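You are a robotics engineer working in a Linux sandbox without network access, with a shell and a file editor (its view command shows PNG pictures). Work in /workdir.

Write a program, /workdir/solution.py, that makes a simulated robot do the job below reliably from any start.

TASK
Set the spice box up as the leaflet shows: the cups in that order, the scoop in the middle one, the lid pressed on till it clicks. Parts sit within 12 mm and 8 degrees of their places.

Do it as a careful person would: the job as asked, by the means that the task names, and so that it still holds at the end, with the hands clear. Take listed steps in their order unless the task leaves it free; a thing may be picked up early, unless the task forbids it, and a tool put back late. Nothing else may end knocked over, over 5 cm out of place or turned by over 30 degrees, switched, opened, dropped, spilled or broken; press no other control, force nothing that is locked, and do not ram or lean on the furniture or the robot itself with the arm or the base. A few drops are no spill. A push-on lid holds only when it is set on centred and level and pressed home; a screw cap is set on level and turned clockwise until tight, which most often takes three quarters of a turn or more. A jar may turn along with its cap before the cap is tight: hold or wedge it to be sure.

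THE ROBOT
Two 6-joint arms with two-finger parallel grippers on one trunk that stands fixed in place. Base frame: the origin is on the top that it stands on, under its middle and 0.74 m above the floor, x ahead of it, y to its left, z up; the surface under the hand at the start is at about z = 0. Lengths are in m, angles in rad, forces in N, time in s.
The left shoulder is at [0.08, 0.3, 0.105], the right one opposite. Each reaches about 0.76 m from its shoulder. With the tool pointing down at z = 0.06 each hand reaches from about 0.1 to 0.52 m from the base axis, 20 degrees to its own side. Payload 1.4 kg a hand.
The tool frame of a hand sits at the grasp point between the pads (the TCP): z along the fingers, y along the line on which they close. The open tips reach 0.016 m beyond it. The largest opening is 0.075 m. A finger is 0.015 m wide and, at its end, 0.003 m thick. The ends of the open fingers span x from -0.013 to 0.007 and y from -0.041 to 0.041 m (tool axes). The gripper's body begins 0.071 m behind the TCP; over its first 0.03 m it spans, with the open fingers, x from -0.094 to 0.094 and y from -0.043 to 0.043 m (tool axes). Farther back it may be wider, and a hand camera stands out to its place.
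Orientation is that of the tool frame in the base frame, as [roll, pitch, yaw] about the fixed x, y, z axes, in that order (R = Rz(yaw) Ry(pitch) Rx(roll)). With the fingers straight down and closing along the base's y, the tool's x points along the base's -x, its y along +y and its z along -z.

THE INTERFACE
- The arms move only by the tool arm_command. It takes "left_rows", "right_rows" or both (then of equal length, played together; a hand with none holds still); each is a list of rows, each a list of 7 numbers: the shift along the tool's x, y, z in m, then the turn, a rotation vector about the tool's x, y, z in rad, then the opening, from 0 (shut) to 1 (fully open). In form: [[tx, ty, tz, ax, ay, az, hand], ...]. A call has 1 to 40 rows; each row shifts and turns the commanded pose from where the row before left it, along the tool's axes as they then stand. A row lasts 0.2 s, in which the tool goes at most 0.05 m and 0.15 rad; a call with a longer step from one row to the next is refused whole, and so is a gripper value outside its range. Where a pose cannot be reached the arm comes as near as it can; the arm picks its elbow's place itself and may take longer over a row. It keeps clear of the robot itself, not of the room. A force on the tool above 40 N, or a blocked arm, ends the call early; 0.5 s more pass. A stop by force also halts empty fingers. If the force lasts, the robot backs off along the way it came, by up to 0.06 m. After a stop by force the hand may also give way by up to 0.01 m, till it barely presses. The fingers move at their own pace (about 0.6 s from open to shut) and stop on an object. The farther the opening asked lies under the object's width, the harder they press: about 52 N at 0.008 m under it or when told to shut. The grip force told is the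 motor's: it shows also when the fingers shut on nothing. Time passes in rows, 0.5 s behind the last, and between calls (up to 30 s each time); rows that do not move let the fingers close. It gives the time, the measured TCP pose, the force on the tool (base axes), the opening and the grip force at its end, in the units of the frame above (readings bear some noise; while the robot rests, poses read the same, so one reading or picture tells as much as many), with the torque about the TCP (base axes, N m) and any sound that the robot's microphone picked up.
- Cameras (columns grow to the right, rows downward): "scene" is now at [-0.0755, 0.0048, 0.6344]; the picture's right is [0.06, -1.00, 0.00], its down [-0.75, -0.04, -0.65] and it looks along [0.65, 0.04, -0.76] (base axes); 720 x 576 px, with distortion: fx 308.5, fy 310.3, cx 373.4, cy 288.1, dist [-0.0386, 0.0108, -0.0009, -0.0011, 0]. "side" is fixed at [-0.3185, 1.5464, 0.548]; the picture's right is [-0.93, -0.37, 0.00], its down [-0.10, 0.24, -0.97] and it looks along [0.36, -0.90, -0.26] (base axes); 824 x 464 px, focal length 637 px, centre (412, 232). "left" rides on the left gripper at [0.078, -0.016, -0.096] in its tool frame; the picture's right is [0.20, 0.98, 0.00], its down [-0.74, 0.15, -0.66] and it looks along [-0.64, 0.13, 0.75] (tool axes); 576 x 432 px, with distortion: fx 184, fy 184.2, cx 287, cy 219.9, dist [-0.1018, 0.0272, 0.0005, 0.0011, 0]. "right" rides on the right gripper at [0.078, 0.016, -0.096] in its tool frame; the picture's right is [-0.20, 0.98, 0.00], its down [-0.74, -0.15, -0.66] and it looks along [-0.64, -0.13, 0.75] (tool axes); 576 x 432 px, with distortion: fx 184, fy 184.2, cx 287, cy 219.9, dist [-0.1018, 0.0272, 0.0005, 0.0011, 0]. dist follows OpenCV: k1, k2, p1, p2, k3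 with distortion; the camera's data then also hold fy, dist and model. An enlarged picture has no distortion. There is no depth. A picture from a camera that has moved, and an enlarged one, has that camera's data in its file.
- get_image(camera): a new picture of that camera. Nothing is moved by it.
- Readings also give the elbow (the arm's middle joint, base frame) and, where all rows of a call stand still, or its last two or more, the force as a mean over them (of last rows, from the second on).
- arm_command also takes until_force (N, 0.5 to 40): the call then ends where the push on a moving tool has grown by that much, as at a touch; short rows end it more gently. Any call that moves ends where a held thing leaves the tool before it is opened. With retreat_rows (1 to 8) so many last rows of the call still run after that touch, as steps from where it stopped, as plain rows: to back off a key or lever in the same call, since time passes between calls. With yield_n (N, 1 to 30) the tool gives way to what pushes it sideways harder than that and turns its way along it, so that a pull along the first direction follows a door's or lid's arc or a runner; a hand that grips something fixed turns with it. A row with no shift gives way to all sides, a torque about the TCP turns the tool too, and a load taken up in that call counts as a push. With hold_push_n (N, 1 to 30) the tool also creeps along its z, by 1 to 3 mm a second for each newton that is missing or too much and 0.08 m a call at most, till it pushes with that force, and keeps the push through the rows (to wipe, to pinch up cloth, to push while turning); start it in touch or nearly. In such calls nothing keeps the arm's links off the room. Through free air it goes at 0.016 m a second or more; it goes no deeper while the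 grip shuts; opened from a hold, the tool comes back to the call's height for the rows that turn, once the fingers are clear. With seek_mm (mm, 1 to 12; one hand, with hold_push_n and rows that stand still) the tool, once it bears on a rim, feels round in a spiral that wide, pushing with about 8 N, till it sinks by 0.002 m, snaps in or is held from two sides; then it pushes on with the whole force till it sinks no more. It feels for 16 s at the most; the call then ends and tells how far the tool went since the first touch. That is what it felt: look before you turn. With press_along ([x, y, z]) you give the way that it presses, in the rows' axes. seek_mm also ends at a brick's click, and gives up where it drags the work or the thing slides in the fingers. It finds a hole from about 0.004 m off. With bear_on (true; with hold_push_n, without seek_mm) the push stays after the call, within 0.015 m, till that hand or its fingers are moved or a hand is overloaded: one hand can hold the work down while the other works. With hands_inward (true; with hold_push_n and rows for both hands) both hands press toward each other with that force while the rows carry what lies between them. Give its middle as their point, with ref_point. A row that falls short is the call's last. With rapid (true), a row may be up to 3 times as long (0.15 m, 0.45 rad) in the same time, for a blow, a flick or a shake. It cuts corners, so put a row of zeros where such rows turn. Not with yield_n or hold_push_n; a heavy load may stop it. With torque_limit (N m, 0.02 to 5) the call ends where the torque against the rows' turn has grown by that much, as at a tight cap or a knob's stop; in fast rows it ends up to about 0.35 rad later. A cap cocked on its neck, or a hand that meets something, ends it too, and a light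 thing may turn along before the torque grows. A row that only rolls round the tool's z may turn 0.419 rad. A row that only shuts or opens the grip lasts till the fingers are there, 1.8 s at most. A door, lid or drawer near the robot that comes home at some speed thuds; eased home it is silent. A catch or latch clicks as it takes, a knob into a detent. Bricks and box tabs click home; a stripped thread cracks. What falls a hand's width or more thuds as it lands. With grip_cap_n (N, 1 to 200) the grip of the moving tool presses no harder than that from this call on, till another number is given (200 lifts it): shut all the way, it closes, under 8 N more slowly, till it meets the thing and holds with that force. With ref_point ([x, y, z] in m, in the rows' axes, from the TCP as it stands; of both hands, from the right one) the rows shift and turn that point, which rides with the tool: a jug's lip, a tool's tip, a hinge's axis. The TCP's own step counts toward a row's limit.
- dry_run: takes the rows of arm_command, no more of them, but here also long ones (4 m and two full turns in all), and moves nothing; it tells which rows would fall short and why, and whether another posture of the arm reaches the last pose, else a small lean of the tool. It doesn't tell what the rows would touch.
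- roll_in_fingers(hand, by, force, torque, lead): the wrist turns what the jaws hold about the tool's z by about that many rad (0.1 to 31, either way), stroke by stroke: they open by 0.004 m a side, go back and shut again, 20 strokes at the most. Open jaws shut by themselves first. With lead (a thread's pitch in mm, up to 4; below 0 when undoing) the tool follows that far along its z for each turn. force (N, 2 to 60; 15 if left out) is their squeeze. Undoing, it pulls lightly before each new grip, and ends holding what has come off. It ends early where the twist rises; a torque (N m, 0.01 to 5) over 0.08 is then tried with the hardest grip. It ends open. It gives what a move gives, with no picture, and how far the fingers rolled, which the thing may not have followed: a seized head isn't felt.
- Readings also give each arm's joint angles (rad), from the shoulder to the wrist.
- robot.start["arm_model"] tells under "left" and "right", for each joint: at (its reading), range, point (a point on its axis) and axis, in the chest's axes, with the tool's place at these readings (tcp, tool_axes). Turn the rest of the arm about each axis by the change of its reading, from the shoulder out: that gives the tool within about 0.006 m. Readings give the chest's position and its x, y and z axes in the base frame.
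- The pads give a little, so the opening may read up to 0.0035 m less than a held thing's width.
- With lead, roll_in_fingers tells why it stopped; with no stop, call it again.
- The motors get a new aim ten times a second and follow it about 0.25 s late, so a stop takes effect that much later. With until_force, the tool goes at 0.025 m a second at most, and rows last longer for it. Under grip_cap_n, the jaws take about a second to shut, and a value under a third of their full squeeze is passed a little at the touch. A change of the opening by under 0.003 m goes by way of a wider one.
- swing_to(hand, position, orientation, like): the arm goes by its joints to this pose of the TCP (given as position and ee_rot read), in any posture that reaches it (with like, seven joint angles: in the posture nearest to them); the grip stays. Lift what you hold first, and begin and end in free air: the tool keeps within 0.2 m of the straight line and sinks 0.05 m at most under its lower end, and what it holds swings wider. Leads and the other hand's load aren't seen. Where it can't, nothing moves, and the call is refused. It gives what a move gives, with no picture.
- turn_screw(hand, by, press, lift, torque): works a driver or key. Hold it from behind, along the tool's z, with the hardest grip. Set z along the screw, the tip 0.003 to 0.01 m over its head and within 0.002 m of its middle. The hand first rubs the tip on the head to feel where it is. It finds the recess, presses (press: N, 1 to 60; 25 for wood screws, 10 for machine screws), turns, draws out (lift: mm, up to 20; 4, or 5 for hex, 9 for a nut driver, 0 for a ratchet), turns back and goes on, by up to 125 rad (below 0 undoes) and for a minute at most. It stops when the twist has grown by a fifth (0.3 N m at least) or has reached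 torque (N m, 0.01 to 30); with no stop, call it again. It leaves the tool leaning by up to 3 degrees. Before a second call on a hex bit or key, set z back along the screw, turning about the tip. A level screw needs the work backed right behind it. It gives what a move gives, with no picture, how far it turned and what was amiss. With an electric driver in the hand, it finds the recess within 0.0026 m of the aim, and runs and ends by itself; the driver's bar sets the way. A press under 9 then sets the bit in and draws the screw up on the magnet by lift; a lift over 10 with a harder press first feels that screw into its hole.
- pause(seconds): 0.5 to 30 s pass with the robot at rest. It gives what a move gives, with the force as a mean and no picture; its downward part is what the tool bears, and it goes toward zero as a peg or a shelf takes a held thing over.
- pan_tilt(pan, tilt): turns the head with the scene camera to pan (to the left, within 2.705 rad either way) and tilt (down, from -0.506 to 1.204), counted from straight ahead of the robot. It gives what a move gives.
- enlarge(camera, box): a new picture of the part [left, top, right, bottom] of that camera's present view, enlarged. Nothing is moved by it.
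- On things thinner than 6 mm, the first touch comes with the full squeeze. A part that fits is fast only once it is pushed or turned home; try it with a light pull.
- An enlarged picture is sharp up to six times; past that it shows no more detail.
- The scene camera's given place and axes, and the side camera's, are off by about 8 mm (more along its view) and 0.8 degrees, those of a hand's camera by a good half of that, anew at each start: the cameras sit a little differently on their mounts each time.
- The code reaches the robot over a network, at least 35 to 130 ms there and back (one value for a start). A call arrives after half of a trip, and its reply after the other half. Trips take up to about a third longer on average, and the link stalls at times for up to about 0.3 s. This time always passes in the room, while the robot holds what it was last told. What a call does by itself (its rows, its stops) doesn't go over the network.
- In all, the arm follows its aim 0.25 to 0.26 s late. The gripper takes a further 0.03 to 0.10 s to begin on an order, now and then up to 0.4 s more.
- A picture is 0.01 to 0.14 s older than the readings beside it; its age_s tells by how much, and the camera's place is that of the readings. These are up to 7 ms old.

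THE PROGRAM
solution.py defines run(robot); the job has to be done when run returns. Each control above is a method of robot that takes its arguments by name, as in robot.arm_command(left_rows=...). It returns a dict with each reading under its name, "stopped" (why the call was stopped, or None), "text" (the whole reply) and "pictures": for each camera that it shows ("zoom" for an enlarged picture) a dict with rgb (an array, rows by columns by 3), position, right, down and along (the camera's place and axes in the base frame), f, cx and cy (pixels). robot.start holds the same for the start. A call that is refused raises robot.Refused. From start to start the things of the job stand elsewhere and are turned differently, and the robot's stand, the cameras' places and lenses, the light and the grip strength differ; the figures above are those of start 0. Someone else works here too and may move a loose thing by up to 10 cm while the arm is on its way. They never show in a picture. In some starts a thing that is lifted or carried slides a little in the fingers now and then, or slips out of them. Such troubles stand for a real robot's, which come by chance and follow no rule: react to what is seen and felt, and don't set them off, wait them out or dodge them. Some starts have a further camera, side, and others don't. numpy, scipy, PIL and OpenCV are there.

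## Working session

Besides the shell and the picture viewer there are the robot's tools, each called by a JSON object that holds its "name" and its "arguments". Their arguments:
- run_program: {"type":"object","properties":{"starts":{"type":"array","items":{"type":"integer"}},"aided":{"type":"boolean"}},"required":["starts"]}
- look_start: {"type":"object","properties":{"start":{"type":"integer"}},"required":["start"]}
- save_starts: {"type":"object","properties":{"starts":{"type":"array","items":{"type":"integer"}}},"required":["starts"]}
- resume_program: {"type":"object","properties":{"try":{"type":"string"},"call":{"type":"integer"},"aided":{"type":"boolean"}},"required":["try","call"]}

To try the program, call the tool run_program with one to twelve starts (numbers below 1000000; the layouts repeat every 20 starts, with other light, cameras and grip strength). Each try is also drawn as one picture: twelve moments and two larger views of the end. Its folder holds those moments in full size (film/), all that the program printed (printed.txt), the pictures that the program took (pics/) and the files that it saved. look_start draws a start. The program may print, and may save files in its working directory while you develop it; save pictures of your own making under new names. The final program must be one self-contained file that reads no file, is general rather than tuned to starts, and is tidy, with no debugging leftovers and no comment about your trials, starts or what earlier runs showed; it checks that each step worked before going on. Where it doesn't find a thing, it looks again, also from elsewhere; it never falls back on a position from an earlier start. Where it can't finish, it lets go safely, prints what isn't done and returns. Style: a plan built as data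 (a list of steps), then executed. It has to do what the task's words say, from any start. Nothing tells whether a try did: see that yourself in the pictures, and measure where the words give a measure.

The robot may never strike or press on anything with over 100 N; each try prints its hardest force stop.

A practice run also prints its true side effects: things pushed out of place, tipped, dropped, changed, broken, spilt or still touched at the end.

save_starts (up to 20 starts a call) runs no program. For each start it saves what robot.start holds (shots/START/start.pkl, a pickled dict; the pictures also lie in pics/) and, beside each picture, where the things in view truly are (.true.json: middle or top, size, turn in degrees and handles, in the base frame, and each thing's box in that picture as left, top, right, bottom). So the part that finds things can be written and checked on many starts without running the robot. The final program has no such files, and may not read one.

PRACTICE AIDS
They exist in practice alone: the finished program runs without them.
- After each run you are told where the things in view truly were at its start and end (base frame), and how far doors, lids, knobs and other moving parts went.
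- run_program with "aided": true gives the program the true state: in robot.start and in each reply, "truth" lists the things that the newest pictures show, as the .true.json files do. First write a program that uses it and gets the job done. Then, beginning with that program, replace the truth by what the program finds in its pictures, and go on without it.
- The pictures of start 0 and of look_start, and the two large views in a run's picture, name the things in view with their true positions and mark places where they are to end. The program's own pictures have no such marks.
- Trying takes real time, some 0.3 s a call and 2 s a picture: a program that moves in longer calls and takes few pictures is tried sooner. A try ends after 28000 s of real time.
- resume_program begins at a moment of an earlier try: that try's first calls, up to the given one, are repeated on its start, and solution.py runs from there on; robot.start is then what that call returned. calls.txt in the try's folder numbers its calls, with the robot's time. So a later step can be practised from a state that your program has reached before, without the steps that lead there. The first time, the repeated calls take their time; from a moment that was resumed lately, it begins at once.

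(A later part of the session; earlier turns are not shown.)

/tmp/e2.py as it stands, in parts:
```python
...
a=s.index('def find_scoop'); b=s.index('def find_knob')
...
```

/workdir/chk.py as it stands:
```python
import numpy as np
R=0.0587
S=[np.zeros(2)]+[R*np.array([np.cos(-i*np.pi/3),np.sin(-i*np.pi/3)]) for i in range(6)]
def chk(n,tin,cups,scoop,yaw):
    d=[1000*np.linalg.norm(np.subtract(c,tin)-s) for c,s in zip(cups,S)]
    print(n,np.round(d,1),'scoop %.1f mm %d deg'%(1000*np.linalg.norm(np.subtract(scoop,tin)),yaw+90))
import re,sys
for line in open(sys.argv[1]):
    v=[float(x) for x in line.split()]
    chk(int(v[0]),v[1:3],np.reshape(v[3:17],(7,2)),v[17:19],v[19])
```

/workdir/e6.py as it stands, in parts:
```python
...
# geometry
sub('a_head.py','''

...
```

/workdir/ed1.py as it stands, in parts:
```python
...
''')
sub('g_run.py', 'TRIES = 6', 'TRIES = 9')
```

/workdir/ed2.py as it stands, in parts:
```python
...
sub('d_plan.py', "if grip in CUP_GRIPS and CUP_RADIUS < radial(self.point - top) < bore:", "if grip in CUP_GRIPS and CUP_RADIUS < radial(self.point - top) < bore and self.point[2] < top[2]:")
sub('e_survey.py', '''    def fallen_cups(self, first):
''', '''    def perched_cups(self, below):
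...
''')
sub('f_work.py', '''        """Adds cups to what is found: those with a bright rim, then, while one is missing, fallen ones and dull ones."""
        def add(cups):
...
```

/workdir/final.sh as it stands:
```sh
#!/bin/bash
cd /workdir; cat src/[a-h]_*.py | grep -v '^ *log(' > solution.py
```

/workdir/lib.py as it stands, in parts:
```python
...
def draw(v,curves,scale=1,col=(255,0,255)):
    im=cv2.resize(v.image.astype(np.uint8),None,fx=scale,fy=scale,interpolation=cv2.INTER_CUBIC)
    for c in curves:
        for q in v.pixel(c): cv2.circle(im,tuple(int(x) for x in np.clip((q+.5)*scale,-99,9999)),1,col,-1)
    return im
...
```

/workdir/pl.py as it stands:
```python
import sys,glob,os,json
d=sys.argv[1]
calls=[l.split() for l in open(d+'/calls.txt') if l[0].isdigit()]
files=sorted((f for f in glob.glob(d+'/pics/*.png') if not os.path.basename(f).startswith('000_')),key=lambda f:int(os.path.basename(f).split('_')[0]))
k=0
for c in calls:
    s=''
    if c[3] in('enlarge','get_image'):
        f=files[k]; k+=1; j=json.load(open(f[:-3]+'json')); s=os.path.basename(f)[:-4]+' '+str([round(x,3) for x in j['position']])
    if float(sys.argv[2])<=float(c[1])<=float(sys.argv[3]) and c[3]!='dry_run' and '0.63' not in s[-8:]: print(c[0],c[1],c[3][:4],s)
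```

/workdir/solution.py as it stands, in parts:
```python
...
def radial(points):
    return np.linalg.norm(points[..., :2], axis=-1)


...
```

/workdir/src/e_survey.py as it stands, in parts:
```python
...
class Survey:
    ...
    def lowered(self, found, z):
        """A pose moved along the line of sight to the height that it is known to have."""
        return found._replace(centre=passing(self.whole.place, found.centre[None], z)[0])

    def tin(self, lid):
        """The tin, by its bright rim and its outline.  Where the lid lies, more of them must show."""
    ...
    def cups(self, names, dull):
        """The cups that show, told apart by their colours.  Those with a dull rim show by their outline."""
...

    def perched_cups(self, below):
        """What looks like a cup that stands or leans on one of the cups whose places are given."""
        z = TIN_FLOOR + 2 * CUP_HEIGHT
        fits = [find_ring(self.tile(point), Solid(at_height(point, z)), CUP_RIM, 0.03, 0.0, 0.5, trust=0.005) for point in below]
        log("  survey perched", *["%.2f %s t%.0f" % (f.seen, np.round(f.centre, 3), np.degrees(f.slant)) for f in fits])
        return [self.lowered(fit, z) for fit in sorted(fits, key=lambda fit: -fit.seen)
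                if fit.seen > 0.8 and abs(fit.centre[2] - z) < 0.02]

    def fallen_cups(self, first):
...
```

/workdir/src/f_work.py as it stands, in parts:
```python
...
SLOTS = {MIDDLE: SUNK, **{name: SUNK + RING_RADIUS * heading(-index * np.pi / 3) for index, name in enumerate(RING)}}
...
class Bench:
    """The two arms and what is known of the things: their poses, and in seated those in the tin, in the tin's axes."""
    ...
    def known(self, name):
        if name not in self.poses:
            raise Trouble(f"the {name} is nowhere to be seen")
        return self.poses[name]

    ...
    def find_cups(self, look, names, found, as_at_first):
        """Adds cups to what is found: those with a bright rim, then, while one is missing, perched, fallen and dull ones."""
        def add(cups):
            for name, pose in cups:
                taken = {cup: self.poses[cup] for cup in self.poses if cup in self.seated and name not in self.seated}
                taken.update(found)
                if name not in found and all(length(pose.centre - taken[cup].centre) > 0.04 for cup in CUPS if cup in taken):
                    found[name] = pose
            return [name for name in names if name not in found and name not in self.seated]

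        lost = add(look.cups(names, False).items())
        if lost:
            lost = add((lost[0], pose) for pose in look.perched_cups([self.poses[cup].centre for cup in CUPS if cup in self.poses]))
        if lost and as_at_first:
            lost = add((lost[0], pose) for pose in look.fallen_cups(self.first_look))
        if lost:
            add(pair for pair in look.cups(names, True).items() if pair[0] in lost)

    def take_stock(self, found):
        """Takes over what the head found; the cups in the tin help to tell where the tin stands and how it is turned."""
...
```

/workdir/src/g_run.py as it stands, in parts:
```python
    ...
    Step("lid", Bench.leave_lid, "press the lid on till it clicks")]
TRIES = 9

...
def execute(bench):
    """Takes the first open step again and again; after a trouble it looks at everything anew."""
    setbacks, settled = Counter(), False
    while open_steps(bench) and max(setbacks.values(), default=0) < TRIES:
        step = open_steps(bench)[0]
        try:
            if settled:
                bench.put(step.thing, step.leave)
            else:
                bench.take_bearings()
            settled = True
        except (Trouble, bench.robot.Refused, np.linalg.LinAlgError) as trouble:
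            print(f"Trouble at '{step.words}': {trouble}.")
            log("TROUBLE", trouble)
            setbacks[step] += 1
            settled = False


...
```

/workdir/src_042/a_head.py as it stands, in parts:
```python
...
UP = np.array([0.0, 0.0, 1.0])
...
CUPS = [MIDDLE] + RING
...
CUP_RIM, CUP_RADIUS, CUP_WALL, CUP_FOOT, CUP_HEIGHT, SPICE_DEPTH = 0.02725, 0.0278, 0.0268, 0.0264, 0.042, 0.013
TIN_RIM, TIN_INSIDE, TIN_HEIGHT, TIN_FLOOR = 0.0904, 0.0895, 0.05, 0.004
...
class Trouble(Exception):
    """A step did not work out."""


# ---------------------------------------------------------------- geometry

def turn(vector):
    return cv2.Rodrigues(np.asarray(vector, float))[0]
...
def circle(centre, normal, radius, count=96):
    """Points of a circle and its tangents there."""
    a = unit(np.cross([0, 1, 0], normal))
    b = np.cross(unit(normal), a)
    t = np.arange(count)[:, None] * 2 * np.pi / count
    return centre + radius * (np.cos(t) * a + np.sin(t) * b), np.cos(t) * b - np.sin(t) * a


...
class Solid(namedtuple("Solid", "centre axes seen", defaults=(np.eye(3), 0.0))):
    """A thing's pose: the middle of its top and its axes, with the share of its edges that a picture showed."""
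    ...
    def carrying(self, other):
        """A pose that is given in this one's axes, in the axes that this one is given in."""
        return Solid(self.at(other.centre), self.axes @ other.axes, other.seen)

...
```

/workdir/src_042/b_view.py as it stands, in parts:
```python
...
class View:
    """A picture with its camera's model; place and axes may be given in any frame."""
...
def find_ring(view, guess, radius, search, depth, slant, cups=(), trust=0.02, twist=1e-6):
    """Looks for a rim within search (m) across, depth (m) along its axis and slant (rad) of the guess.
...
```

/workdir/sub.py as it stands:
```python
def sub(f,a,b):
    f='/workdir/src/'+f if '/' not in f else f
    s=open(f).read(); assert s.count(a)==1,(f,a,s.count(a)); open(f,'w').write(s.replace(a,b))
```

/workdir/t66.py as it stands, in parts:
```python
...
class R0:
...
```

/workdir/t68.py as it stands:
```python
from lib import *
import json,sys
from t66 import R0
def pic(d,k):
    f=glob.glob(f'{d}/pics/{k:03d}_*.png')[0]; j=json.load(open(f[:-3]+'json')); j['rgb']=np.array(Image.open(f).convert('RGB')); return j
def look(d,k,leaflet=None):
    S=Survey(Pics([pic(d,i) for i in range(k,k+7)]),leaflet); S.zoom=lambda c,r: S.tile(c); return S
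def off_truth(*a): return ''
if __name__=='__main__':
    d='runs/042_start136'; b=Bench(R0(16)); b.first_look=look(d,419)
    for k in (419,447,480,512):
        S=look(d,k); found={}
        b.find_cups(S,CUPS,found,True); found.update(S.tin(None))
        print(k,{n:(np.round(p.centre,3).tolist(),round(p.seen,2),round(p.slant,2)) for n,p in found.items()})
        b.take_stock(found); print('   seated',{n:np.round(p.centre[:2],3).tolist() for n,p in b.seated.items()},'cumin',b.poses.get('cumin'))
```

```bash
cd /workdir && ./final.sh; cat /tmp/p3.txt; for d in runs/044_*; do echo "== $d"; sed -n '/PERCHED/,$p' $d/log.txt | grep -v "track\|  line\|held\|survey tin\|survey lid\|survey cups" | cut -c1-230 | head -32; done
```

```text
 0 coco r14 0.5       pink l20 0.3       card l20 0.2       cumi r14 1.2      
 1 coco l20 0.2       pink l14 0.3       card l20 0.2       cumi r8 0.6       
 2 coco l20 0.3       pink l20 0.2       card l20 0.3       cumi l8 1.5       
 3 coco l20 0.3       pink l20 0.2       card l20 0.3       cumi l8 2.2       
 4 coco r14 0.7       pink r20 0.4       card l25 0.2       cumi r8 0.7       
 5 coco r14 0.5       pink l20 0.2       card l20 0.3       cumi r14 2.2      
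 6 coco r14 0.5       pink l20 0.3       card l20 0.2       cumi r14 1.2      
 7 coco l20 0.3       pink l20 0.2       card l20 0.4       cumi l8 1.3       
 8 coco r20 0.6       pink r20 0.2       card r20 1.0       cumi r8 0.8       
 9 coco l20 0.2       pink l20 0.3       card l20 0.2       cumi r14 1.2      
10 coco r20 0.7       pink r20 0.3       card r20 0.9       cumi r8 0.7       
11 coco l20 0.2       pink l14 0.4       card l20 0.2       cumi r8 0.6       
12 coco r14 0.6       pink l20 0.3       card l20 0.2       cumi r14 1.2      
13 coco r14 0.8       pink r20 0.4       card l25 0.2       cumi r8 0.7       
14 coco r25 0.6       pink l20 0.2       card l20 0.3       cumi r20 3.1      
15 coco r14 0.7       pink l25 0.3       card l20 0.2       cumi r8 0.6       
16 coco r14 0.5       pink l20 0.2       card l20 0.3       cumi r20 2.4      
17 coco r25 0.6       pink l20 0.2       card l20 0.3       cumi r25 3.6      
18 coco l20 0.2       pink l14 0.3       card l20 0.2       cumi r8 0.6       
19 coco r14 0.7       pink r20 0.4       card l25 0.2       cumi r8 0.7       
== runs/044_start11
[126 273s] PERCHED 2 [ 0  1 36] tilt 22
[126 273s] TROUBLE perched
[137 287s]   survey perched 0.84 [ 0.29 -0.07  0.07] t21 0.52 [ 0.3  -0.07  0.08] t7 0.55 [0.2  0.08 0.08] t6 0.58 [0.43 0.21 0.08] t4 0.57 [0.34 0.34 0.08] t3 0.55 [0.43 0.21 0.09] t4
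[138 287s] SURVEY must [18 -1  2] pink [16  0 -2] card [12 -6  2] cumi [17 -1 -2] coco [20 10  2] t21/22 lid [20  6 -1] tin [18  3  0] turm [19  4  0] chil [18  5  0] seated ['turmeric', 'chilli'] spots 11
[138 287s] TAKE coconut right cost 0.2 tilt 14 yaw 60 Grip(cost=0, point=(0, 0, 0), depth=0.012, facing=None, slide=0.004, width=0.055, opening=0.072)
[141 309s]   sight coconut 0.917 [-0.63 -2.03 -2.55] [11.8  17.72] z 85.4 true [19  8 -1] t22/22
[143 311s]   sight coconut 0.927 [-1.15  0.96 -0.43] [11.8  17.87] z 85.0 true [18  9 -1] t22/22
[149 320s] REST coconut [ 0.13 -0.12  0.04] 0.0 40.0 tilt 35.0 cost 0.186
[155 331s]   touch at -3.738 [-0.4  0.3  7.4] [15  7 -4]
[167 349s] TAKE coconut left cost 0.2 tilt 20 yaw -80 Grip(cost=0, point=(0, 0, 0), depth=0.012, facing=None, slide=0.004, width=0.055, opening=0.072)
[170 364s]   sight coconut 0.948 [ 3.78 -5.84  4.48] [-0.29  0.27] z 48.5 true [19  1  6]
[172 367s]   sight coconut 0.854 [-2.89 -0.84 -0.14] [-0.78  0.74] z 46.2 true [14  2  4]
[174 369s]   sight coconut 0.885 [ 0.06 -0.07  0.1 ] [0.02 0.16] z 46.4 true [15  3  4]
[179 376s] DELIVER coconut cost 0.2 yaw -70
[181 379s]   sight tin 0.854 [-3.58  2.09 -0.74] [ 0.55 -0.86] -1.387
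[187 390s]   lowered coconut short -0.41 [ 1.7 -3.2  1.9] true [ 28 -51  -4] tilt 0
[191 395s]   sight tin 1.646 [ 1.84  2.58 -3.2 ] [-0.09 -0.29] -0.244
[191 395s]   SEATED coconut [ 0.62 -0.42  0.  ] true [ 28 -51  -4] tilt 0
[194 410s] END turm [ 0  1 -4] tilt 0 chil [58 -2 -4] tilt 0 coco [ 28 -51  -4] tilt 0 must [-55 166  -8] tilt 0 pink [193 306  -4] tilt 0 card [ 97 446  -8] tilt 0 cumi [109 289  -4] tilt 0 scoo [  67 -478  -38] tilt 0 yaw -91 li
== runs/044_start16
[194 261s] PERCHED 2 [ -4 -12  38] tilt 0
[194 261s] TROUBLE perched
[207 273s]   survey perched 0.72 [ 0.4  -0.06  0.08] t0 0.50 [ 0.43 -0.05  0.09] t30 1.00 [0.38 0.27 0.05] t1 0.69 [0.45 0.25 0.08] t4 0.92 [ 0.18 -0.1   0.05] t0 0.02 [0.45 0.68 0.09] t11
[213 273s]   survey fallen 0.60 [ 0.44 -0.06  0.  ] t172 0.54 [ 0.1  -0.65  0.04] t86 0.54 [ 0.38 -0.06  0.07] t168 0.30 [0.22 0.15 0.02] t62
[228 303s]   survey perched 0.43 [ 0.4  -0.07  0.09] t23 0.46 [ 0.44 -0.05  0.08] t34 1.00 [0.38 0.27 0.05] t1 0.59 [0.45 0.25 0.08] t4 0.57 [ 0.16 -0.1   0.08] t8 0.02 [0.45 0.68 0.09] t11
[241 337s]   survey perched 0.38 [ 0.39 -0.06  0.09] t10 0.30 [ 0.43 -0.04  0.09] t33 1.00 [0.38 0.27 0.05] t1 0.24 [0.47 0.26 0.09] t42 0.55 [ 0.16 -0.1   0.08] t9 0.02 [0.45 0.68 0.09] t8
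[253 358s]   survey perched 0.71 [ 0.4  -0.06  0.08] t0 0.51 [ 0.43 -0.04  0.09] t29 1.00 [0.38 0.28 0.05] t1 0.96 [0.48 0.26 0.06] t1 0.91 [ 0.18 -0.1   0.05] t0 0.04 [0.46 0.68 0.09] t8
[264 367s]   survey perched 0.71 [ 0.4  -0.06  0.08] t2 0.48 [ 0.43 -0.05  0.08] t30 0.61 [0.35 0.26 0.08] t4 0.40 [0.45 0.24 0.08] t11 0.93 [ 0.18 -0.1   0.05] t1 0.00 [0.46 0.69 0.09] t0
[264 367s] SURVEY must [ 0 -1 -2] pink [ 0 -1 -2] card [-1  1  2] cumi [-1 -2 -2] lid [ 2  0 -1] tin [-1  1  0] turm [0 1 0] chil [-1  2  0] seated ['turmeric', 'chilli'] spots 12
[276 376s]   survey perched 0.68 [ 0.4  -0.06  0.08] t1 0.51 [ 0.43 -0.05  0.09] t29 1.00 [0.38 0.27 0.05] t1 0.68 [0.45 0.25 0.08] t4 0.90 [ 0.18 -0.1   0.05] t0 1.00 [0.38 0.35 0.05] t1
[284 376s]   survey fallen 0.58 [ 0.44 -0.06  0.01] t172 0.56 [ 0.39 -0.06  0.06] t169 0.47 [0.08 0.58 0.03] t107 0.44 [0.09 0.57 0.01] t74
[297 405s]   survey perched 0.50 [ 0.39 -0.06  0.09] t2 0.46 [ 0.44 -0.04  0.08] t32 1.00 [0.38 0.27 0.05] t1 0.66 [0.45 0.25 0.08] t5 0.57 [ 0.16 -0.1   0.08] t8 1.00 [0.38 0.35 0.05] t1
[310 440s]   survey perched 0.34 [ 0.39 -0.06  0.09] t16 0.32 [ 0.44 -0.05  0.09] t46 1.00 [0.38 0.27 0.05] t1 0.24 [0.47 0.26 0.09] t42 0.57 [ 0.16 -0.1   0.08] t7 1.00 [0.38 0.35 0.05] t1
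[323 464s]   survey perched 0.73 [ 0.39 -0.06  0.08] t1 0.52 [ 0.43 -0.04  0.09] t31 1.00 [0.38 0.28 0.05] t1 0.96 [0.47 0.26 0.06] t2 0.92 [ 0.18 -0.1   0.05] t0 0.99 [0.38 0.35 0.06] t1
[334 475s]   survey perched 0.68 [ 0.39 -0.06  0.08] t1 0.48 [ 0.43 -0.05  0.08] t30 0.64 [0.35 0.25 0.08] t4 0.38 [0.47 0.24 0.09] t42 0.90 [ 0.18 -0.1   0.05] t1 0.59 [0.35 0.33 0.08] t4
[334 475s] SURVEY must [ 0 -1 -2] pink [ 0 -1 -2] card [0 1 2] cumi [-1 -2 -2] lid [ 2  0 -1] tin [-1  1  0] turm [0 1 0] chil [-1  2  0] seated ['turmeric', 'chilli'] spots 12
[334 475s] TROUBLE the coconut is nowhere to be seen
[345 486s]   survey perched 0.71 [ 0.39 -0.06  0.08] t0 0.50 [ 0.43 -0.05  0.09] t30 1.00 [0.38 0.27 0.05] t1 0.67 [0.45 0.25 0.08] t4 0.90 [ 0.18 -0.1   0.05] t1 0.99 [0.38 0.35 0.05] t1
[353 486s]   survey fallen 0.52 [ 0.38 -0.06  0.07] t170 0.50 [ 0.42 -0.06  0.02] t177 0.46 [ 0.12 -0.71 -0.02] t97 0.46 [0.09 0.58 0.01] t106
[367 520s]   survey perched 0.45 [ 0.4  -0.06  0.09] t28 0.39 [ 0.41 -0.05  0.09] t19 1.00 [0.38 0.27 0.05] t1 0.65 [0.45 0.25 0.08] t4 0.52 [ 0.16 -0.1   0.09] t8 0.99 [0.38 0.35 0.05] t1
[380 555s]   survey perched 0.36 [ 0.39 -0.04  0.09] t45 0.31 [ 0.42 -0.05  0.09] t17 1.00 [0.38 0.27 0.05] t1 0.33 [0.46 0.27 0.09] t41 0.58 [ 0.16 -0.1   0.08] t8 0.99 [0.38 0.35 0.05] t1
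[392 579s]   survey perched 0.74 [ 0.39 -0.06  0.08] t1 0.46 [ 0.43 -0.04  0.09] t29 1.00 [0.38 0.28 0.05] t1 0.92 [0.47 0.26 0.06] t2 0.91 [ 0.18 -0.1   0.05] t1 0.99 [0.38 0.35 0.05] t1
[402 590s]   survey perched 0.68 [ 0.4  -0.06  0.08] t1 0.47 [ 0.43 -0.05  0.08] t30 1.00 [0.38 0.27 0.04] t1 0.38 [0.45 0.24 0.09] t12 0.92 [ 0.18 -0.1   0.05] t1 0.60 [0.35 0.33 0.08] t4
[402 590s] SURVEY must [ 0 -1 -2] pink [ 0 -1 -2] card [0 1 2] cumi [-1 -2 -2] lid [ 2  0 -1] tin [-1  1  0] turm [0 0 0] chil [-1  2  0] seated ['turmeric', 'chilli'] spots 14
[412 600s]   survey perched 0.70 [ 0.4  -0.06  0.08] t0 0.50 [ 0.43 -0.05  0.09] t29 1.00 [0.38 0.28 0.05] t1 0.68 [0.45 0.25 0.08] t4 0.89 [ 0.18 -0.1   0.05] t1 1.00 [0.38 0.35 0.05] t1
[420 600s]   survey fallen 0.54 [ 0.38 -0.06  0.07] t169 0.49 [ 0.47 -0.05  0.01] t172 0.49 [ 0.11 -0.68  0.01] t85 0.47 [0.09 0.57 0.02] t73
[433 634s]   survey perched 0.48 [ 0.39 -0.06  0.09] t2 0.39 [ 0.41 -0.05  0.09] t19 1.00 [0.38 0.28 0.05] t1 0.67 [0.45 0.25 0.08] t4 0.55 [ 0.16 -0.1   0.08] t9 1.00 [0.38 0.35 0.05] t1
[447 669s]   survey perched 0.29 [ 0.39 -0.04  0.09] t45 0.39 [ 0.44 -0.06  0.09] t66 1.00 [0.38 0.28 0.05] t1 0.39 [0.46 0.27 0.09] t43 0.59 [ 0.16 -0.1   0.08] t7 0.99 [0.38 0.35 0.05] t1
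[459 691s]   survey perched 0.69 [ 0.4  -0.06  0.08] t0 0.48 [ 0.43 -0.04  0.09] t29 1.00 [0.38 0.28 0.05] t1 0.97 [0.48 0.26 0.06] t1 0.91 [ 0.18 -0.1   0.05] t1 1.00 [0.38 0.35 0.05] t1
[470 700s]   survey perched 0.71 [ 0.4  -0.06  0.08] t1 0.50 [ 0.43 -0.05  0.09] t30 0.62 [0.35 0.25 0.08] t3 0.61 [0.45 0.24 0.08] t4 0.89 [ 0.18 -0.1   0.05] t1 0.64 [0.36 0.33 0.08] t4
[470 700s] SURVEY must [ 0 -1 -2] pink [ 0 -1 -2] card [-1  1  2] cumi [-1 -2 -2] lid [ 2  0 -1] tin [-1  1  0] turm [0 1 0] chil [-1  2  0] seated ['turmeric', 'chilli'] spots 13
[470 700s] TROUBLE the coconut is nowhere to be seen
== runs/044_start3
[103 179s] PERCHED 0 [ 2  1 36] tilt 14
[103 179s] TROUBLE perched
[116 192s]   survey perched 0.66 [0.37 0.02 0.08] t14 0.53 [0.39 0.02 0.08] t6 0.54 [0.19 0.05 0.08] t6 0.62 [0.21 0.32 0.08] t4 1.00 [0.17 0.24 0.04] t1 0.70 [0.38 0.31 0.08] t2
[121 192s]   survey fallen 0.59 [ 0.43  0.02 -0.01] t169 0.56 [0.38 0.02 0.03] t178 0.29 [0.37 0.43 0.05] t57 0.29 [0.22 0.18 0.04] t61
[133 222s]   survey perched 0.73 [0.37 0.02 0.08] t8 0.50 [0.39 0.02 0.09] t3 0.55 [0.19 0.05 0.08] t7 0.61 [0.2  0.32 0.08] t4 1.00 [0.17 0.24 0.04] t1 0.68 [0.38 0.31 0.08] t3
[147 255s]   survey perched 0.51 [0.37 0.02 0.09] t12 0.32 [0.41 0.02 0.09] t38 0.55 [0.19 0.05 0.08] t7 0.39 [0.2  0.32 0.09] t5 0.60 [0.15 0.23 0.08] t5 0.11 [0.42 0.35 0.09] t42
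[160 277s]   survey perched 0.64 [0.37 0.02 0.08] t14 0.45 [0.41 0.02 0.08] t33 0.56 [0.18 0.05 0.08] t6 0.62 [0.2  0.32 0.08] t5 0.59 [0.15 0.23 0.08] t6 0.54 [0.42 0.33 0.09] t45
[171 287s]   survey perched 0.68 [0.38 0.01 0.08] t14 0.48 [0.42 0.01 0.09] t32 0.61 [0.2  0.04 0.08] t6 0.64 [0.21 0.31 0.08] t4 1.00 [0.17 0.24 0.04] t0 1.00 [0.4  0.32 0.05] t0
[171 287s] SURVEY must [ 8 10  2] pink [8 8 2] card [9 8 2] cumi [11 12 -2] lid [ 6 15 -1] tin [ 7 12  0] turm [ 8 11  0] chil [ 6 12  0] seated ['turmeric', 'chilli'] spots 11
[182 296s]   survey perched 0.67 [0.37 0.02 0.08] t14 0.48 [0.41 0.02 0.08] t32 0.56 [0.19 0.05 0.08] t6 0.62 [0.21 0.32 0.08] t4 1.00 [0.17 0.24 0.04] t0 0.68 [0.38 0.31 0.08] t2
[187 296s]   survey fallen 0.58 [0.39 0.02 0.01] t179 0.58 [0.39 0.02 0.07] t64 0.30 [0.21 0.18 0.05] t60 0.28 [0.38 0.44 0.03] t57
[199 326s]   survey perched 0.70 [0.37 0.02 0.08] t8 0.51 [0.4  0.02 0.08] t5 0.54 [0.19 0.05 0.08] t6 0.64 [0.21 0.32 0.08] t4 0.65 [0.16 0.23 0.08] t5 0.68 [0.38 0.31 0.08] t2
[213 358s]   survey perched 0.44 [0.37 0.02 0.09] t13 0.32 [ 0.41 -0.    0.09] t24 0.55 [0.19 0.05 0.08] t6 0.36 [0.2  0.32 0.09] t5 0.57 [0.15 0.23 0.08] t5 0.24 [0.42 0.35 0.09] t42
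[226 379s]   survey perched 0.62 [0.37 0.02 0.08] t14 0.46 [0.4  0.02 0.09] t32 0.56 [0.19 0.05 0.08] t6 0.64 [0.2  0.32 0.08] t4 0.60 [0.15 0.23 0.08] t5 0.44 [0.42 0.33 0.09] t44
[237 388s]   survey perched 0.68 [0.37 0.01 0.08] t67 0.50 [0.4  0.01 0.08] t5 0.58 [0.2  0.04 0.08] t6 0.61 [0.21 0.31 0.08] t4 1.00 [0.17 0.24 0.04] t0 1.00 [0.4  0.32 0.05] t1
[237 388s] SURVEY must [ 8 10  2] pink [8 8 2] card [9 8 2] cumi [11 12 -2] lid [ 6 15 -1] tin [ 7 12  0] turm [ 8 11  0] chil [ 6 12  0] seated ['turmeric', 'chilli'] spots 10
[237 388s] TROUBLE the coconut is nowhere to be seen
[248 397s]   survey perched 0.66 [0.37 0.02 0.08] t14 0.47 [0.41 0.02 0.09] t32 0.54 [0.19 0.05 0.08] t6 0.62 [0.21 0.32 0.08] t4 0.58 [0.15 0.23 0.08] t5 0.69 [0.38 0.31 0.07] t2
[253 397s]   survey fallen 0.56 [0.39 0.02 0.01] t179 0.54 [0.42 0.02 0.  ] t90 0.30 [0.23 0.18 0.02] t59 0.29 [0.37 0.43 0.05] t57
[265 424s]   survey perched 0.65 [0.36 0.02 0.09] t11 0.48 [0.41 0.02 0.09] t31 0.54 [0.19 0.05 0.08] t6 0.64 [0.21 0.32 0.08] t4 0.60 [0.15 0.23 0.08] t5 0.69 [0.38 0.31 0.07] t2
[279 458s]   survey perched 0.46 [0.37 0.02 0.09] t13 0.35 [0.41 0.02 0.09] t34 0.54 [0.19 0.05 0.08] t6 0.34 [0.2  0.32 0.09] t5 0.56 [0.15 0.23 0.08] t5 0.31 [0.42 0.35 0.09] t42
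[292 482s]   survey perched 0.66 [0.37 0.02 0.08] t14 0.41 [0.4  0.02 0.09] t29 0.57 [0.19 0.05 0.08] t6 0.64 [0.2  0.32 0.08] t5 0.58 [0.15 0.23 0.08] t5 0.61 [0.42 0.33 0.09] t45
[303 494s]   survey perched 0.68 [0.38 0.01 0.08] t14 0.49 [0.42 0.01 0.08] t32 0.58 [0.2  0.04 0.08] t6 1.00 [0.23 0.33 0.04] t0 0.58 [0.16 0.22 0.08] t5 1.00 [0.4  0.32 0.05] t1
[303 494s] SURVEY must [ 8 10  2] pink [8 8 2] card [9 8 2] cumi [11 12 -2] lid [ 6 15 -1] tin [ 7 12  0] turm [ 8 11  0] chil [ 6 12  0] seated ['turmeric', 'chilli'] spots 11
[314 504s]   survey perched 0.68 [0.37 0.02 0.08] t14 0.51 [0.4  0.02 0.08] t5 0.54 [0.19 0.05 0.08] t6 0.61 [0.21 0.32 0.08] t4 1.00 [0.17 0.24 0.04] t0 1.00 [0.4  0.32 0.05] t0
[319 504s]   survey fallen 0.56 [0.42 0.02 0.01] t164 0.55 [0.38 0.02 0.02] t178 0.30 [0.22 0.18 0.04] t120 0.28 [0.38 0.44 0.03] t57
[331 535s]   survey perched 0.68 [0.36 0.02 0.09] t10 0.48 [0.4  0.02 0.08] t7 0.54 [0.19 0.05 0.08] t6 0.62 [0.21 0.32 0.08] t4 1.00 [0.17 0.24 0.04] t0 0.66 [0.37 0.31 0.08] t3
[345 568s]   survey perched 0.46 [0.36 0.02 0.09] t41 0.53 [ 0.41 -0.01  0.09] t38 0.53 [0.19 0.05 0.08] t6 0.40 [0.2  0.32 0.09] t4 0.58 [0.15 0.23 0.08] t6 0.31 [0.41 0.36 0.09] t42
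[357 592s]   survey perched 0.62 [0.37 0.02 0.08] t14 0.42 [0.41 0.03 0.08] t33 0.57 [0.19 0.05 0.08] t7 0.66 [0.2  0.32 0.08] t4 0.57 [0.15 0.23 0.08] t6 0.50 [0.42 0.35 0.09] t43
[368 603s]   survey perched 0.69 [0.38 0.01 0.08] t14 0.49 [0.42 0.01 0.08] t33 0.61 [0.2  0.04 0.08] t6 0.62 [0.21 0.31 0.08] t4 1.00 [0.17 0.24 0.04] t0 1.00 [0.4  0.32 0.05] t0
[368 603s] SURVEY must [ 8 10  2] pink [8 8 2] card [9 8 2] cumi [11 12 -2] lid [ 7 14 -1] tin [ 7 12  0] turm [ 8 11  0] chil [ 6 12  0] seated ['turmeric', 'chilli'] spots 11
[368 603s] TROUBLE the coconut is nowhere to be seen
```

```bash
cd /workdir; cat > ed3.py <<'EOF'
from sub import sub
sub('e_survey.py', '''    def perched_cups(self, below):
        """What looks like a cup that stands or leans on one of the cups whose places are given."""
''', '''    def perched_cups(self, below):
        """What looks like a cup that stands or leans on one of the cups whose rims are given, and is none of them."""
''')
sub('e_survey.py', '''                if fit.seen > 0.8 and abs(fit.centre[2] - z) < 0.02]
''', '''                if fit.seen > 0.64 and abs(fit.centre[2] - z) < 0.02
                and radial(self.lowered(fit, CUP_HEIGHT).centre - np.array(below)).min() > 0.012]
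''')
sub('f_work.py', '''        if lost:
            lost = add((lost[0], pose) for pose in look.perched_cups([self.poses[cup].centre for cup in CUPS if cup in self.poses]))
''', '')
sub('f_work.py', '''            add(pair for pair in look.cups(names, True).items() if pair[0] in lost)
''', '''            lost = add(pair for pair in look.cups(names, True).items() if pair[0] in lost)
        if lost and as_at_first and self.poses:
            standing = {**in_tin, **found}
            add((lost[0], pose) for pose in look.perched_cups([standing[cup].centre for cup in CUPS if cup in standing]))
''')
sub('f_work.py', '''                taken = {cup: self.poses[cup] for cup in self.poses if cup in self.seated and name not in self.seated}
                taken.update(found)
''', '''                taken = found if name in self.seated else {**in_tin, **found}
''')
sub('f_work.py', '''        lost = add(look.cups(names, False).items())
''', '''        in_tin = {name: pose for name, pose in self.poses.items() if name in self.seated}
        lost = add(look.cups(names, False).items())
''')
sub('f_work.py', "perched, fallen and dull ones", "fallen, dull and perched ones")
sub('f_work.py', '''raise Trouble(f"the {name} is nowhere to be seen")''', '''raise Missing(f"the {name} is nowhere to be seen")''')
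sub('a_head.py', '''    """A step did not work out."""
''', '''    """A step did not work out."""


class Missing(Trouble):
    """A thing shows from none of the lookouts."""
''')
sub('g_run.py', 'TRIES = 9', 'TRIES = 8')
sub('g_run.py', 'setbacks[step] += 1', 'setbacks[step] += 3 if isinstance(trouble, Missing) else 1')
EOF
python ed3.py; ./final.sh; python unused.py; cat > t72.py <<'EOF'
from t68 import *
cv2.setNumThreads(1)
def scenes(d): return sorted(int(os.path.basename(f).split('_')[0]) for f in glob.glob(d+'/pics/*_scene.png'))
d,st,k=sys.argv[1],int(sys.argv[2]),int(sys.argv[3])
ks=[x for x in scenes(d) if x>0]
b=Bench(R0(st))
if k==0:
    k=[y for x,y in zip(ks,ks[1:]) if not glob.glob(f'{d}/pics/{x+1:03d}_zoom.png') or y-x<7][0]
    T={16:((.393,-.047),(.394,-.047),(.451,-.048)),3:((.37,.02),(.373,.02),(.427,.02))}[st]
    b.poses={n:Solid(np.array([*p,.046])) for n,p in zip(('tin','turmeric','chilli'),T)}; b.seated={n:Solid(SLOTS[n]) for n in('turmeric','chilli')}
    b.first_look=look(d,ks[0])
else:
    b.first_look=S=look(d,419); found={}; b.find_cups(S,CUPS,found,True); found.update(S.tin(None)); b.take_stock(found)
S=look(d,k); found={}; b.find_cups(S,CUPS,found,True)
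print('RESULT',d,k,{n[:4]:(np.round(p.centre,3).tolist(),round(float(p.slant),2)) for n,p in found.items()})
EOF
(timeout 70 python t72.py runs/042_start136 16 447 > /tmp/q1.txt 2>&1 & timeout 70 python t72.py runs/044_start16 16 0 > /tmp/q2.txt 2>&1 & timeout 70 python t72.py runs/044_start3 3 0 > /tmp/q3.txt 2>&1; wait); tail -qn2 /tmp/q?.txt | cut -c1-420; python -c "import solution"; diff final_v1.py solution.py
```

```text
unused def run
unused arg twist place
1928 lines; longest 129 over 120: 41
  survey perched 0.68 [ 0.428 -0.047  0.079] t3 0.54 [ 0.449 -0.051  0.087] t37 0.56 [ 0.426 -0.086  0.094] t33 0.64 [ 0.395 -0.096  0.08 ] t6 1.00 [ 0.336 -0.061  0.089] t25 0.60 [ 0.342 -0.002  0.082] t3
RESULT runs/042_start136 447 {'chil': ([0.461, -0.051, 0.044], 0.0), 'must': ([0.369, -0.102, 0.044], 0.0), 'card': ([0.372, -0.001, 0.044], 0.0), 'cumi': ([0.337, -0.061, 0.088], 0.44)}
  survey perched 0.71 [ 0.397 -0.059  0.079] t0 0.50 [ 0.431 -0.047  0.084] t30 1.00 [0.378 0.274 0.049] t1 0.68 [0.454 0.252 0.077] t4 0.92 [ 0.177 -0.104  0.048] t0 0.98 [0.381 0.355 0.047] t1
RESULT runs/044_start16 225 {'must': ([0.382, 0.277, 0.044], 0.0), 'pink': ([0.486, 0.266, 0.044], 0.0), 'card': ([0.178, -0.105, 0.044], 0.0), 'cumi': ([0.383, 0.356, 0.044], 0.0), 'coco': ([0.389, -0.058, 0.088], 0.0)}
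  survey perched 0.66 [0.374 0.019 0.078] t14 0.49 [0.414 0.023 0.083] t33 0.54 [0.193 0.048 0.083] t7 0.64 [0.206 0.317 0.08 ] t4 1.00 [0.169 0.243 0.044] t1 0.70 [0.376 0.309 0.075] t2
RESULT runs/044_start3 128 {'must': ([0.212, 0.048, 0.044], 0.0), 'pink': ([0.224, 0.338, 0.044], 0.0), 'card': ([0.169, 0.243, 0.044], 0.0), 'cumi': ([0.402, 0.327, 0.044], 0.0), 'coco': ([0.365, 0.019, 0.088], 0.25)}
56a57,60
> class Missing(Trouble):
>     """A thing shows from none of the lookouts."""
> 
> 
979a984
>     In the ring of cups the fingers close along the tin's wall: between it and the middle cup they would jam.
989a995,997
>         for top, _, bore in self.obstacles:
>             if grip in CUP_GRIPS and CUP_RADIUS < radial(self.point - top) < bore and self.point[2] < top[2]:
>                 self.yaws = [yaw for yaw in YAWS if abs(np.sin(yaw - bearing(self.point - top))) < 0.7]
1227a1236,1243
>     def perched_cups(self, below):
>         """What looks like a cup that stands or leans on one of the cups whose rims are given, and is none of them."""
>         z = TIN_FLOOR + 2 * CUP_HEIGHT
>         fits = [find_ring(self.tile(point), Solid(at_height(point, z)), CUP_RIM, 0.03, 0.0, 0.5, trust=0.005) for point in below]
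>         return [self.lowered(fit, z) for fit in sorted(fits, key=lambda fit: -fit.seen)
>                 if fit.seen > 0.64 and abs(fit.centre[2] - z) < 0.02
>                 and radial(self.lowered(fit, CUP_HEIGHT).centre - np.array(below)).min() > 0.012]
> 
1353c1369
<         self.go(stance.arm, at_height(point - axes @ grip_tip(stance.grip), CARRY_HEIGHT), axes)
---
>         self.go(stance.arm, at_height(point - axes @ grip_tip(stance.grip), max(CARRY_HEIGHT, point[2] + 0.065)), axes)
1359c1375
<             raise Trouble(f"the {name} is nowhere to be seen")
---
>             raise Missing(f"the {name} is nowhere to be seen")
1392c1408
<         """Adds cups to what is found: those with a bright rim, then, while one is missing, fallen ones and dull ones."""
---
>         """Adds cups to what is found: those with a bright rim, then, while one is missing, fallen, dull and perched ones."""
1395c1411,1412
<                 if name not in found and all(radial(pose.centre - found[cup].centre) > 0.04 for cup in CUPS if cup in found):
---
>                 taken = found if name in self.seated else {**in_tin, **found}
>                 if name not in found and all(length(pose.centre - taken[cup].centre) > 0.04 for cup in CUPS if cup in taken):
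1398a1416
>         in_tin = {name: pose for name, pose in self.poses.items() if name in self.seated}
1403c1421,1424
<             add(pair for pair in look.cups(names, True).items() if pair[0] in lost)
---
>             lost = add(pair for pair in look.cups(names, True).items() if pair[0] in lost)
>         if lost and as_at_first and self.poses:
>             standing = {**in_tin, **found}
>             add((lost[0], pose) for pose in look.perched_cups([standing[cup].centre for cup in CUPS if cup in standing]))
1409,1410c1430,1431
<         inside = [name for name in CUPS
<                   if name in found and radial(found[name].centre - middle) < TIN_INSIDE and found[name].slant < LEVEL]
---
>         inside = [name for name in CUPS if name in found and radial(found[name].centre - middle) < TIN_INSIDE
>                   and found[name].slant < LEVEL and found[name].centre[2] < TIN_HEIGHT]
1730a1752
>         """Opens the fingers and rises.  Where they cannot open they go slack, or they would lift what hems them in."""
1732c1754,1757
<         arm.set_gap(arm.gap + 0.006)
---
>         gap = arm.gap + 0.006
>         arm.set_gap(gap)
>         if arm.gap < gap - 0.0015:
>             arm.set_gap(arm.gap - 0.0005)
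1870c1895
< TRIES = 6
---
> TRIES = 8
1890c1915
<             setbacks[step] += 1
---
>             setbacks[step] += 3 if isinstance(trouble, Missing) else 1
```

```bash
cd /workdir && cp solution.py final_v2.py && grep -c "log(" solution.py
```

```text
6
```

{"name": "run_program", "arguments": {"starts": [152,155,156,150]}}

```text
start 152: the program ran to its end; ended at 925 s after 428 calls; force stops 0; side effects: none; picture: runs/045_start152/film.png
truly, at the start (base frame, m): round spice tin middle [0.365, -0.076, 0.025], turned -92.0 degrees; turmeric cup middle [0.201, 0.16, 0.021], turned 29.0 degrees; red chilli cup middle [0.55, 0.222, 0.021], turned 133.0 degrees; coconut cup middle [0.166, -0.129, 0.021], turned -156.0 degrees; mustard seed cup middle [0.453, 0.111, 0.025], turned -8.0 degrees; pink salt cup middle [0.431, 0.268, 0.025], turned -147.0 degrees; cardamom cup middle [0.191, 0.068, 0.021], turned -166.0 degrees; cumin cup middle [0.27, 0.275, 0.025], turned -65.0 degrees; spice scoop middle [0.447, -0.531, 0.006], turned -29.0 degrees; spice tin lid middle [0.363, -0.309, 0.023], turned -95.0 degrees; teal tray middle [0.342, -0.338, 0.006], turned -95.0 degrees; blue tray middle [0.369, 0.185, 0.006], turned -90.0 degrees; leaflet middle [0.65, -0.163, 0.133], turned -91.0 degrees
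truly, at the end (base frame, m): round spice tin middle [0.365, -0.075, 0.025], turned -92.0 degrees; turmeric cup middle [0.365, -0.074, 0.025], turned -1.0 degrees; red chilli cup middle [0.421, -0.072, 0.025], turned 122.0 degrees; coconut cup middle [0.398, -0.124, 0.025], turned -105.0 degrees; mustard seed cup middle [0.337, -0.129, 0.025], turned 9.0 degrees; pink salt cup middle [0.306, -0.078, 0.025], turned -168.0 degrees; cardamom cup middle [0.333, -0.025, 0.025], turned 175.0 degrees; cumin cup middle [0.391, -0.021, 0.025], turned -135.0 degrees; spice scoop middle [0.365, -0.072, 0.039], turned -87.0 degrees; spice tin lid middle [0.365, -0.075, 0.06], turned -60.0 degrees
Trouble at 'put the mustard cup in its place': the right arm was stopped as it rose: stopped in row 8 (right hand): the held thing left the tool; the commanded pose is now the measured one.
Trouble at 'press the lid on till it clicks': the right arm was stopped as it rose: stopped in row 8 (right hand): the held thing left the tool; the commanded pose is now the measured one.
Trouble at 'press the lid on till it clicks': the right arm was stopped as it rose: stopped in row 9 (right hand): the held thing left the tool; the commanded pose is now the measured one.
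The spice box is set up.

start 155: the program ran to its end; ended at 942 s after 483 calls; force stops 0; side effects: none; picture: runs/045_start155/film.png
truly, at the start (base frame, m): round spice tin middle [0.363, -0.127, 0.025], turned 8.0 degrees; turmeric cup middle [0.191, -0.005, 0.021], turned 140.0 degrees; red chilli cup middle [0.383, 0.077, 0.025], turned 59.0 degrees; coconut cup middle [0.324, 0.343, 0.021], turned -55.0 degrees; mustard seed cup middle [0.29, 0.118, 0.025], turned 63.0 degrees; pink salt cup middle [0.43, 0.328, 0.021], turned -89.0 degrees; cardamom cup middle [0.166, 0.088, 0.021], turned 33.0 degrees; cumin cup middle [0.605, 0.124, 0.021], turned 168.0 degrees; spice scoop middle [0.264, -0.602, 0.006], turned -65.0 degrees; spice tin lid middle [0.364, -0.371, 0.023], turned -91.0 degrees; teal tray middle [0.345, -0.4, 0.006], turned -91.0 degrees; blue tray middle [0.369, 0.135, 0.006], turned -90.0 degrees; leaflet middle [0.63, -0.17, 0.133], turned -93.0 degrees
truly, at the end (base frame, m): round spice tin middle [0.363, -0.126, 0.025], turned 8.0 degrees; turmeric cup middle [0.361, -0.127, 0.025], turned 101.0 degrees; red chilli cup middle [0.419, -0.126, 0.025], turned 19.0 degrees; coconut cup middle [0.393, -0.178, 0.025], turned -86.0 degrees; mustard seed cup middle [0.332, -0.178, 0.025], turned 42.0 degrees; pink salt cup middle [0.305, -0.128, 0.025], turned -120.0 degrees; cardamom cup middle [0.332, -0.077, 0.025], turned 13.0 degrees; cumin cup middle [0.391, -0.075, 0.025], turned 131.0 degrees; spice scoop middle [0.361, -0.128, 0.039], turned -89.0 degrees; spice tin lid middle [0.363, -0.126, 0.06], turned -51.0 degrees
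Trouble at 'put the cumin cup in its place': the left arm was stopped on its way: stopped in row 8 (left hand): the held thing left the tool; the commanded pose is now the measured one.
Trouble at 'put the cumin cup in its place': the left arm was stopped as it rose: the arm fell short.
Trouble at 'put the cumin cup in its place': the cumin met something over the table.
The spice box is set up.

start 156: the program ran to its end; ended at 293 s after 262 calls; force stops 0; side effects: none; picture: runs/045_start156/film.png
truly, at the start (base frame, m): round spice tin middle [0.393, -0.047, 0.025], turned -102.0 degrees; turmeric cup middle [0.168, 0.326, 0.021], turned 70.0 degrees; red chilli cup middle [0.196, 0.167, 0.021], turned 170.0 degrees; coconut cup middle [0.183, 0.073, 0.021], turned 91.0 degrees; mustard seed cup middle [0.382, 0.278, 0.025], turned 90.0 degrees; pink salt cup middle [0.486, 0.267, 0.025], turned 76.0 degrees; cardamom cup middle [0.179, -0.106, 0.021], turned -109.0 degrees; cumin cup middle [0.384, 0.358, 0.025], turned -14.0 degrees; spice scoop middle [0.202, -0.393, 0.006], turned 37.0 degrees; spice tin lid middle [0.399, -0.298, 0.023], turned -86.0 degrees; blue tray middle [0.388, 0.257, 0.006], turned -89.0 degrees; teal tray middle [0.383, -0.329, 0.006], turned -86.0 degrees; leaflet middle [0.647, -0.003, 0.133], turned -90.0 degrees
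truly, at the end (base frame, m): round spice tin middle [0.393, -0.047, 0.025], turned -102.0 degrees; turmeric cup middle [0.337, 0.201, 0.025], turned -56.0 degrees; red chilli cup middle [0.196, 0.167, 0.021], turned 170.0 degrees; coconut cup middle [0.183, 0.073, 0.021], turned 91.0 degrees; mustard seed cup middle [0.382, 0.278, 0.025], turned 90.0 degrees; pink salt cup middle [0.486, 0.267, 0.025], turned 76.0 degrees; cardamom cup middle [0.179, -0.106, 0.021], turned -109.0 degrees; cumin cup middle [0.384, 0.358, 0.025], turned -14.0 degrees; spice scoop middle [0.202, -0.393, 0.006], turned 37.0 degrees; spice tin lid middle [0.399, -0.298, 0.023], turned -86.0 degrees
Trouble at 'put the turmeric cup in its place': the hand's camera does not find the tin where it was.
Trouble at 'put the turmeric cup in its place': the hand's camera does not find the tin where it was.
Trouble at 'put the turmeric cup in its place': the hand's camera does not find the tin where it was.
Trouble at 'put the turmeric cup in its place': the hand's camera does not find the tin where it was.
Trouble at 'put the turmeric cup in its place': the hand's camera does not find the tin where it was.
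Trouble at 'put the turmeric cup in its place': the hand's camera does not find the tin where it was.
Trouble at 'put the turmeric cup in its place': the hand's camera does not find the tin where it was.
Trouble at 'put the turmeric cup in its place': the hand's camera does not find the tin where it was.
Not done: put the turmeric cup in its place; put the chilli cup in its place; put the coconut cup in its place; put the mustard cup in its place; put the pink salt cup in its place; put the cardamom cup in its place; put the cumin cup in its place; lay the scoop in the middle cup; press the lid on till it clicks.

start 150: the program ran to its end; ended at 927 s after 443 calls; force stops 0; side effects: none; picture: runs/045_start150/film.png
truly, at the start (base frame, m): round spice tin middle [0.397, -0.224, 0.025], turned -93.0 degrees; turmeric cup middle [0.567, 0.0, 0.021], turned -93.0 degrees; red chilli cup middle [0.179, -0.137, 0.021], turned 65.0 degrees; coconut cup middle [0.442, -0.054, 0.025], turned 116.0 degrees; mustard seed cup middle [0.286, -0.039, 0.025], turned -99.0 degrees; pink salt cup middle [0.466, 0.077, 0.025], turned -90.0 degrees; cardamom cup middle [0.139, 0.052, 0.021], turned -54.0 degrees; cumin cup middle [0.369, 0.035, 0.025], turned -90.0 degrees; spice scoop middle [0.251, -0.606, 0.011], turned 165.0 degrees; spice tin lid middle [0.384, -0.464, 0.023], turned -86.0 degrees; leaflet middle [0.629, -0.269, 0.133], turned -88.0 degrees; teal tray middle [0.368, -0.495, 0.006], turned -86.0 degrees; blue tray middle [0.369, 0.035, 0.006], turned -90.0 degrees
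truly, at the end (base frame, m): round spice tin middle [0.397, -0.224, 0.025], turned -93.0 degrees; turmeric cup middle [0.396, -0.224, 0.025], turned 34.0 degrees; red chilli cup middle [0.455, -0.225, 0.025], turned 18.0 degrees; coconut cup middle [0.428, -0.275, 0.025], turned -14.0 degrees; mustard seed cup middle [0.37, -0.276, 0.025], turned -113.0 degrees; pink salt cup middle [0.34, -0.226, 0.025], turned -140.0 degrees; cardamom cup middle [0.367, -0.173, 0.025], turned -22.0 degrees; cumin cup middle [0.425, -0.174, 0.025], turned -75.0 degrees; spice scoop middle [0.396, -0.224, 0.039], turned -89.0 degrees; spice tin lid middle [0.397, -0.224, 0.06], turned -46.0 degrees
Trouble at 'put the turmeric cup in its place': the right arm was stopped on its way: stopped in row 7 (right hand): the held thing left the tool; the commanded pose is now the measured one.
Trouble at 'put the turmeric cup in its place': the right arm was stopped as it rose: stopped in row 9 (right hand): the held thing left the tool; the commanded pose is now the measured one.
Trouble at 'put the coconut cup in its place': the hand's camera does not find the coconut where it was.
Trouble at 'put the coconut cup in its place': the coconut does not show in its place.
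The spice box is set up.
```

```bash
cd /workdir; cmp solution.py final_v2.py && echo same; grep -n "log(" solution.py | grep -v "np.log(" | head -3; python pl.py runs/045_start156 0 130 | grep -v "arm_" | grep -v "0\.6[0-9]*\]" | head -12; cat > e045.txt <<'EOF'
152 0.365 -0.075 0.365 -0.074 0.421 -0.072 0.398 -0.124 0.337 -0.129 0.306 -0.078 0.333 -0.025 0.391 -0.021 0.365 -0.072 -87
155 0.363 -0.126 0.361 -0.127 0.419 -0.126 0.393 -0.178 0.332 -0.178 0.305 -0.128 0.332 -0.077 0.391 -0.075 0.361 -0.128 -89
150 0.397 -0.224 0.396 -0.224 0.455 -0.225 0.428 -0.275 0.370 -0.276 0.340 -0.226 0.367 -0.173 0.425 -0.174 0.396 -0.224 -89
EOF
python chk.py e045.txt; grep -h "sight tin\|TROUBLE" runs/044_start16/log.txt | head -5
```

```text
same
4 2.8 enla 004_zoom [0.322, 0.281, 0.206]
6 4.2 enla 006_zoom [0.322, 0.281, 0.206]
8 5.5 enla 009_zoom [0.32, -0.281, 0.228]
10 7.0 enla 011_zoom [0.32, -0.282, 0.228]
98 68.0 enla 107_zoom [0.259, 0.073, 0.208]
99 68.6 enla 108_zoom [0.259, 0.073, 0.208]
101 74.7 enla 111_zoom [0.155, 0.304, 0.227]
103 77.2 enla 113_zoom [0.153, 0.298, 0.176]
107 82.3 enla 118_zoom [0.158, 0.299, 0.149]
110 92.8 enla 122_zoom [0.354, -0.144, 0.248]
127 113.3 enla 142_zoom [0.353, -0.142, 0.249]
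152 [1.  4.  4.1 3.4 3.  2.8 4.6] scoop 3.0 mm 3 deg
155 [2.2 2.7 1.3 2.  2.1 2.5 1.4] scoop 2.8 mm 1 deg
150 [1.  1.2 1.7 2.6 2.6 0.7 1.6] scoop 1.0 mm 1 deg
[85 68s]   sight tin 0.896 [  2.94 -17.7   16.55] [-2.8   3.26] 0.08
[86 68s]   sight tin 0.948 [ 0.03 -0.15 -0.12] [-0.05  0.12] 0.0
[97 93s]   sight tin 0.427 [ 1.6  -4.59  0.93] [-1.19  1.67] 0.017
[97 93s] TROUBLE the hand's camera does not find the tin where it was
[128 132s]   sight tin 0.479 [ 1.75 -5.46  1.37] [-1.12  1.65] 0.016
```

```bash
cd /workdir && cat > t73.py <<'EOF'
from t68 import *
d='runs/045_start156'; ims=[]
for k in (122,142):
    v=View(pic(d,k)); g=Solid(np.array([.393,-.047,.05]))
    f=find_ring(v,g,TIN_RIM,0.03,0.016,0.08); f=find_ring(v,f.carrying(Solid(0.004*UP)),TIN_RIM,0.02,0.012,0.04)
    print(k,f.centre,round(f.seen,3),np.degrees(f.slant)); ims.append(cv2.resize(draw(v,[circle(f.centre,f.normal,TIN_RIM,48)[0]]),(576,432)))
cv2.imwrite('/tmp/a.png',np.hstack(ims)[...,::-1])
EOF
timeout 40 python t73.py; grep -h "sight tin" runs/03[47]_*/log.txt runs/041_*/log.txt runs/044_*/log.txt | awk '{print $5}' | sort -n | head -12 | tr '\n' ' '
```

```text
122 [ 0.3919 -0.0615  0.06  ] 0.49 4.137901380020973
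142 [ 0.3915 -0.0615  0.0599] 0.427 4.27157197514171
0.427 0.479 0.521 0.521 0.531 0.542 0.552 0.562 0.573 0.583 0.583 0.594 
```

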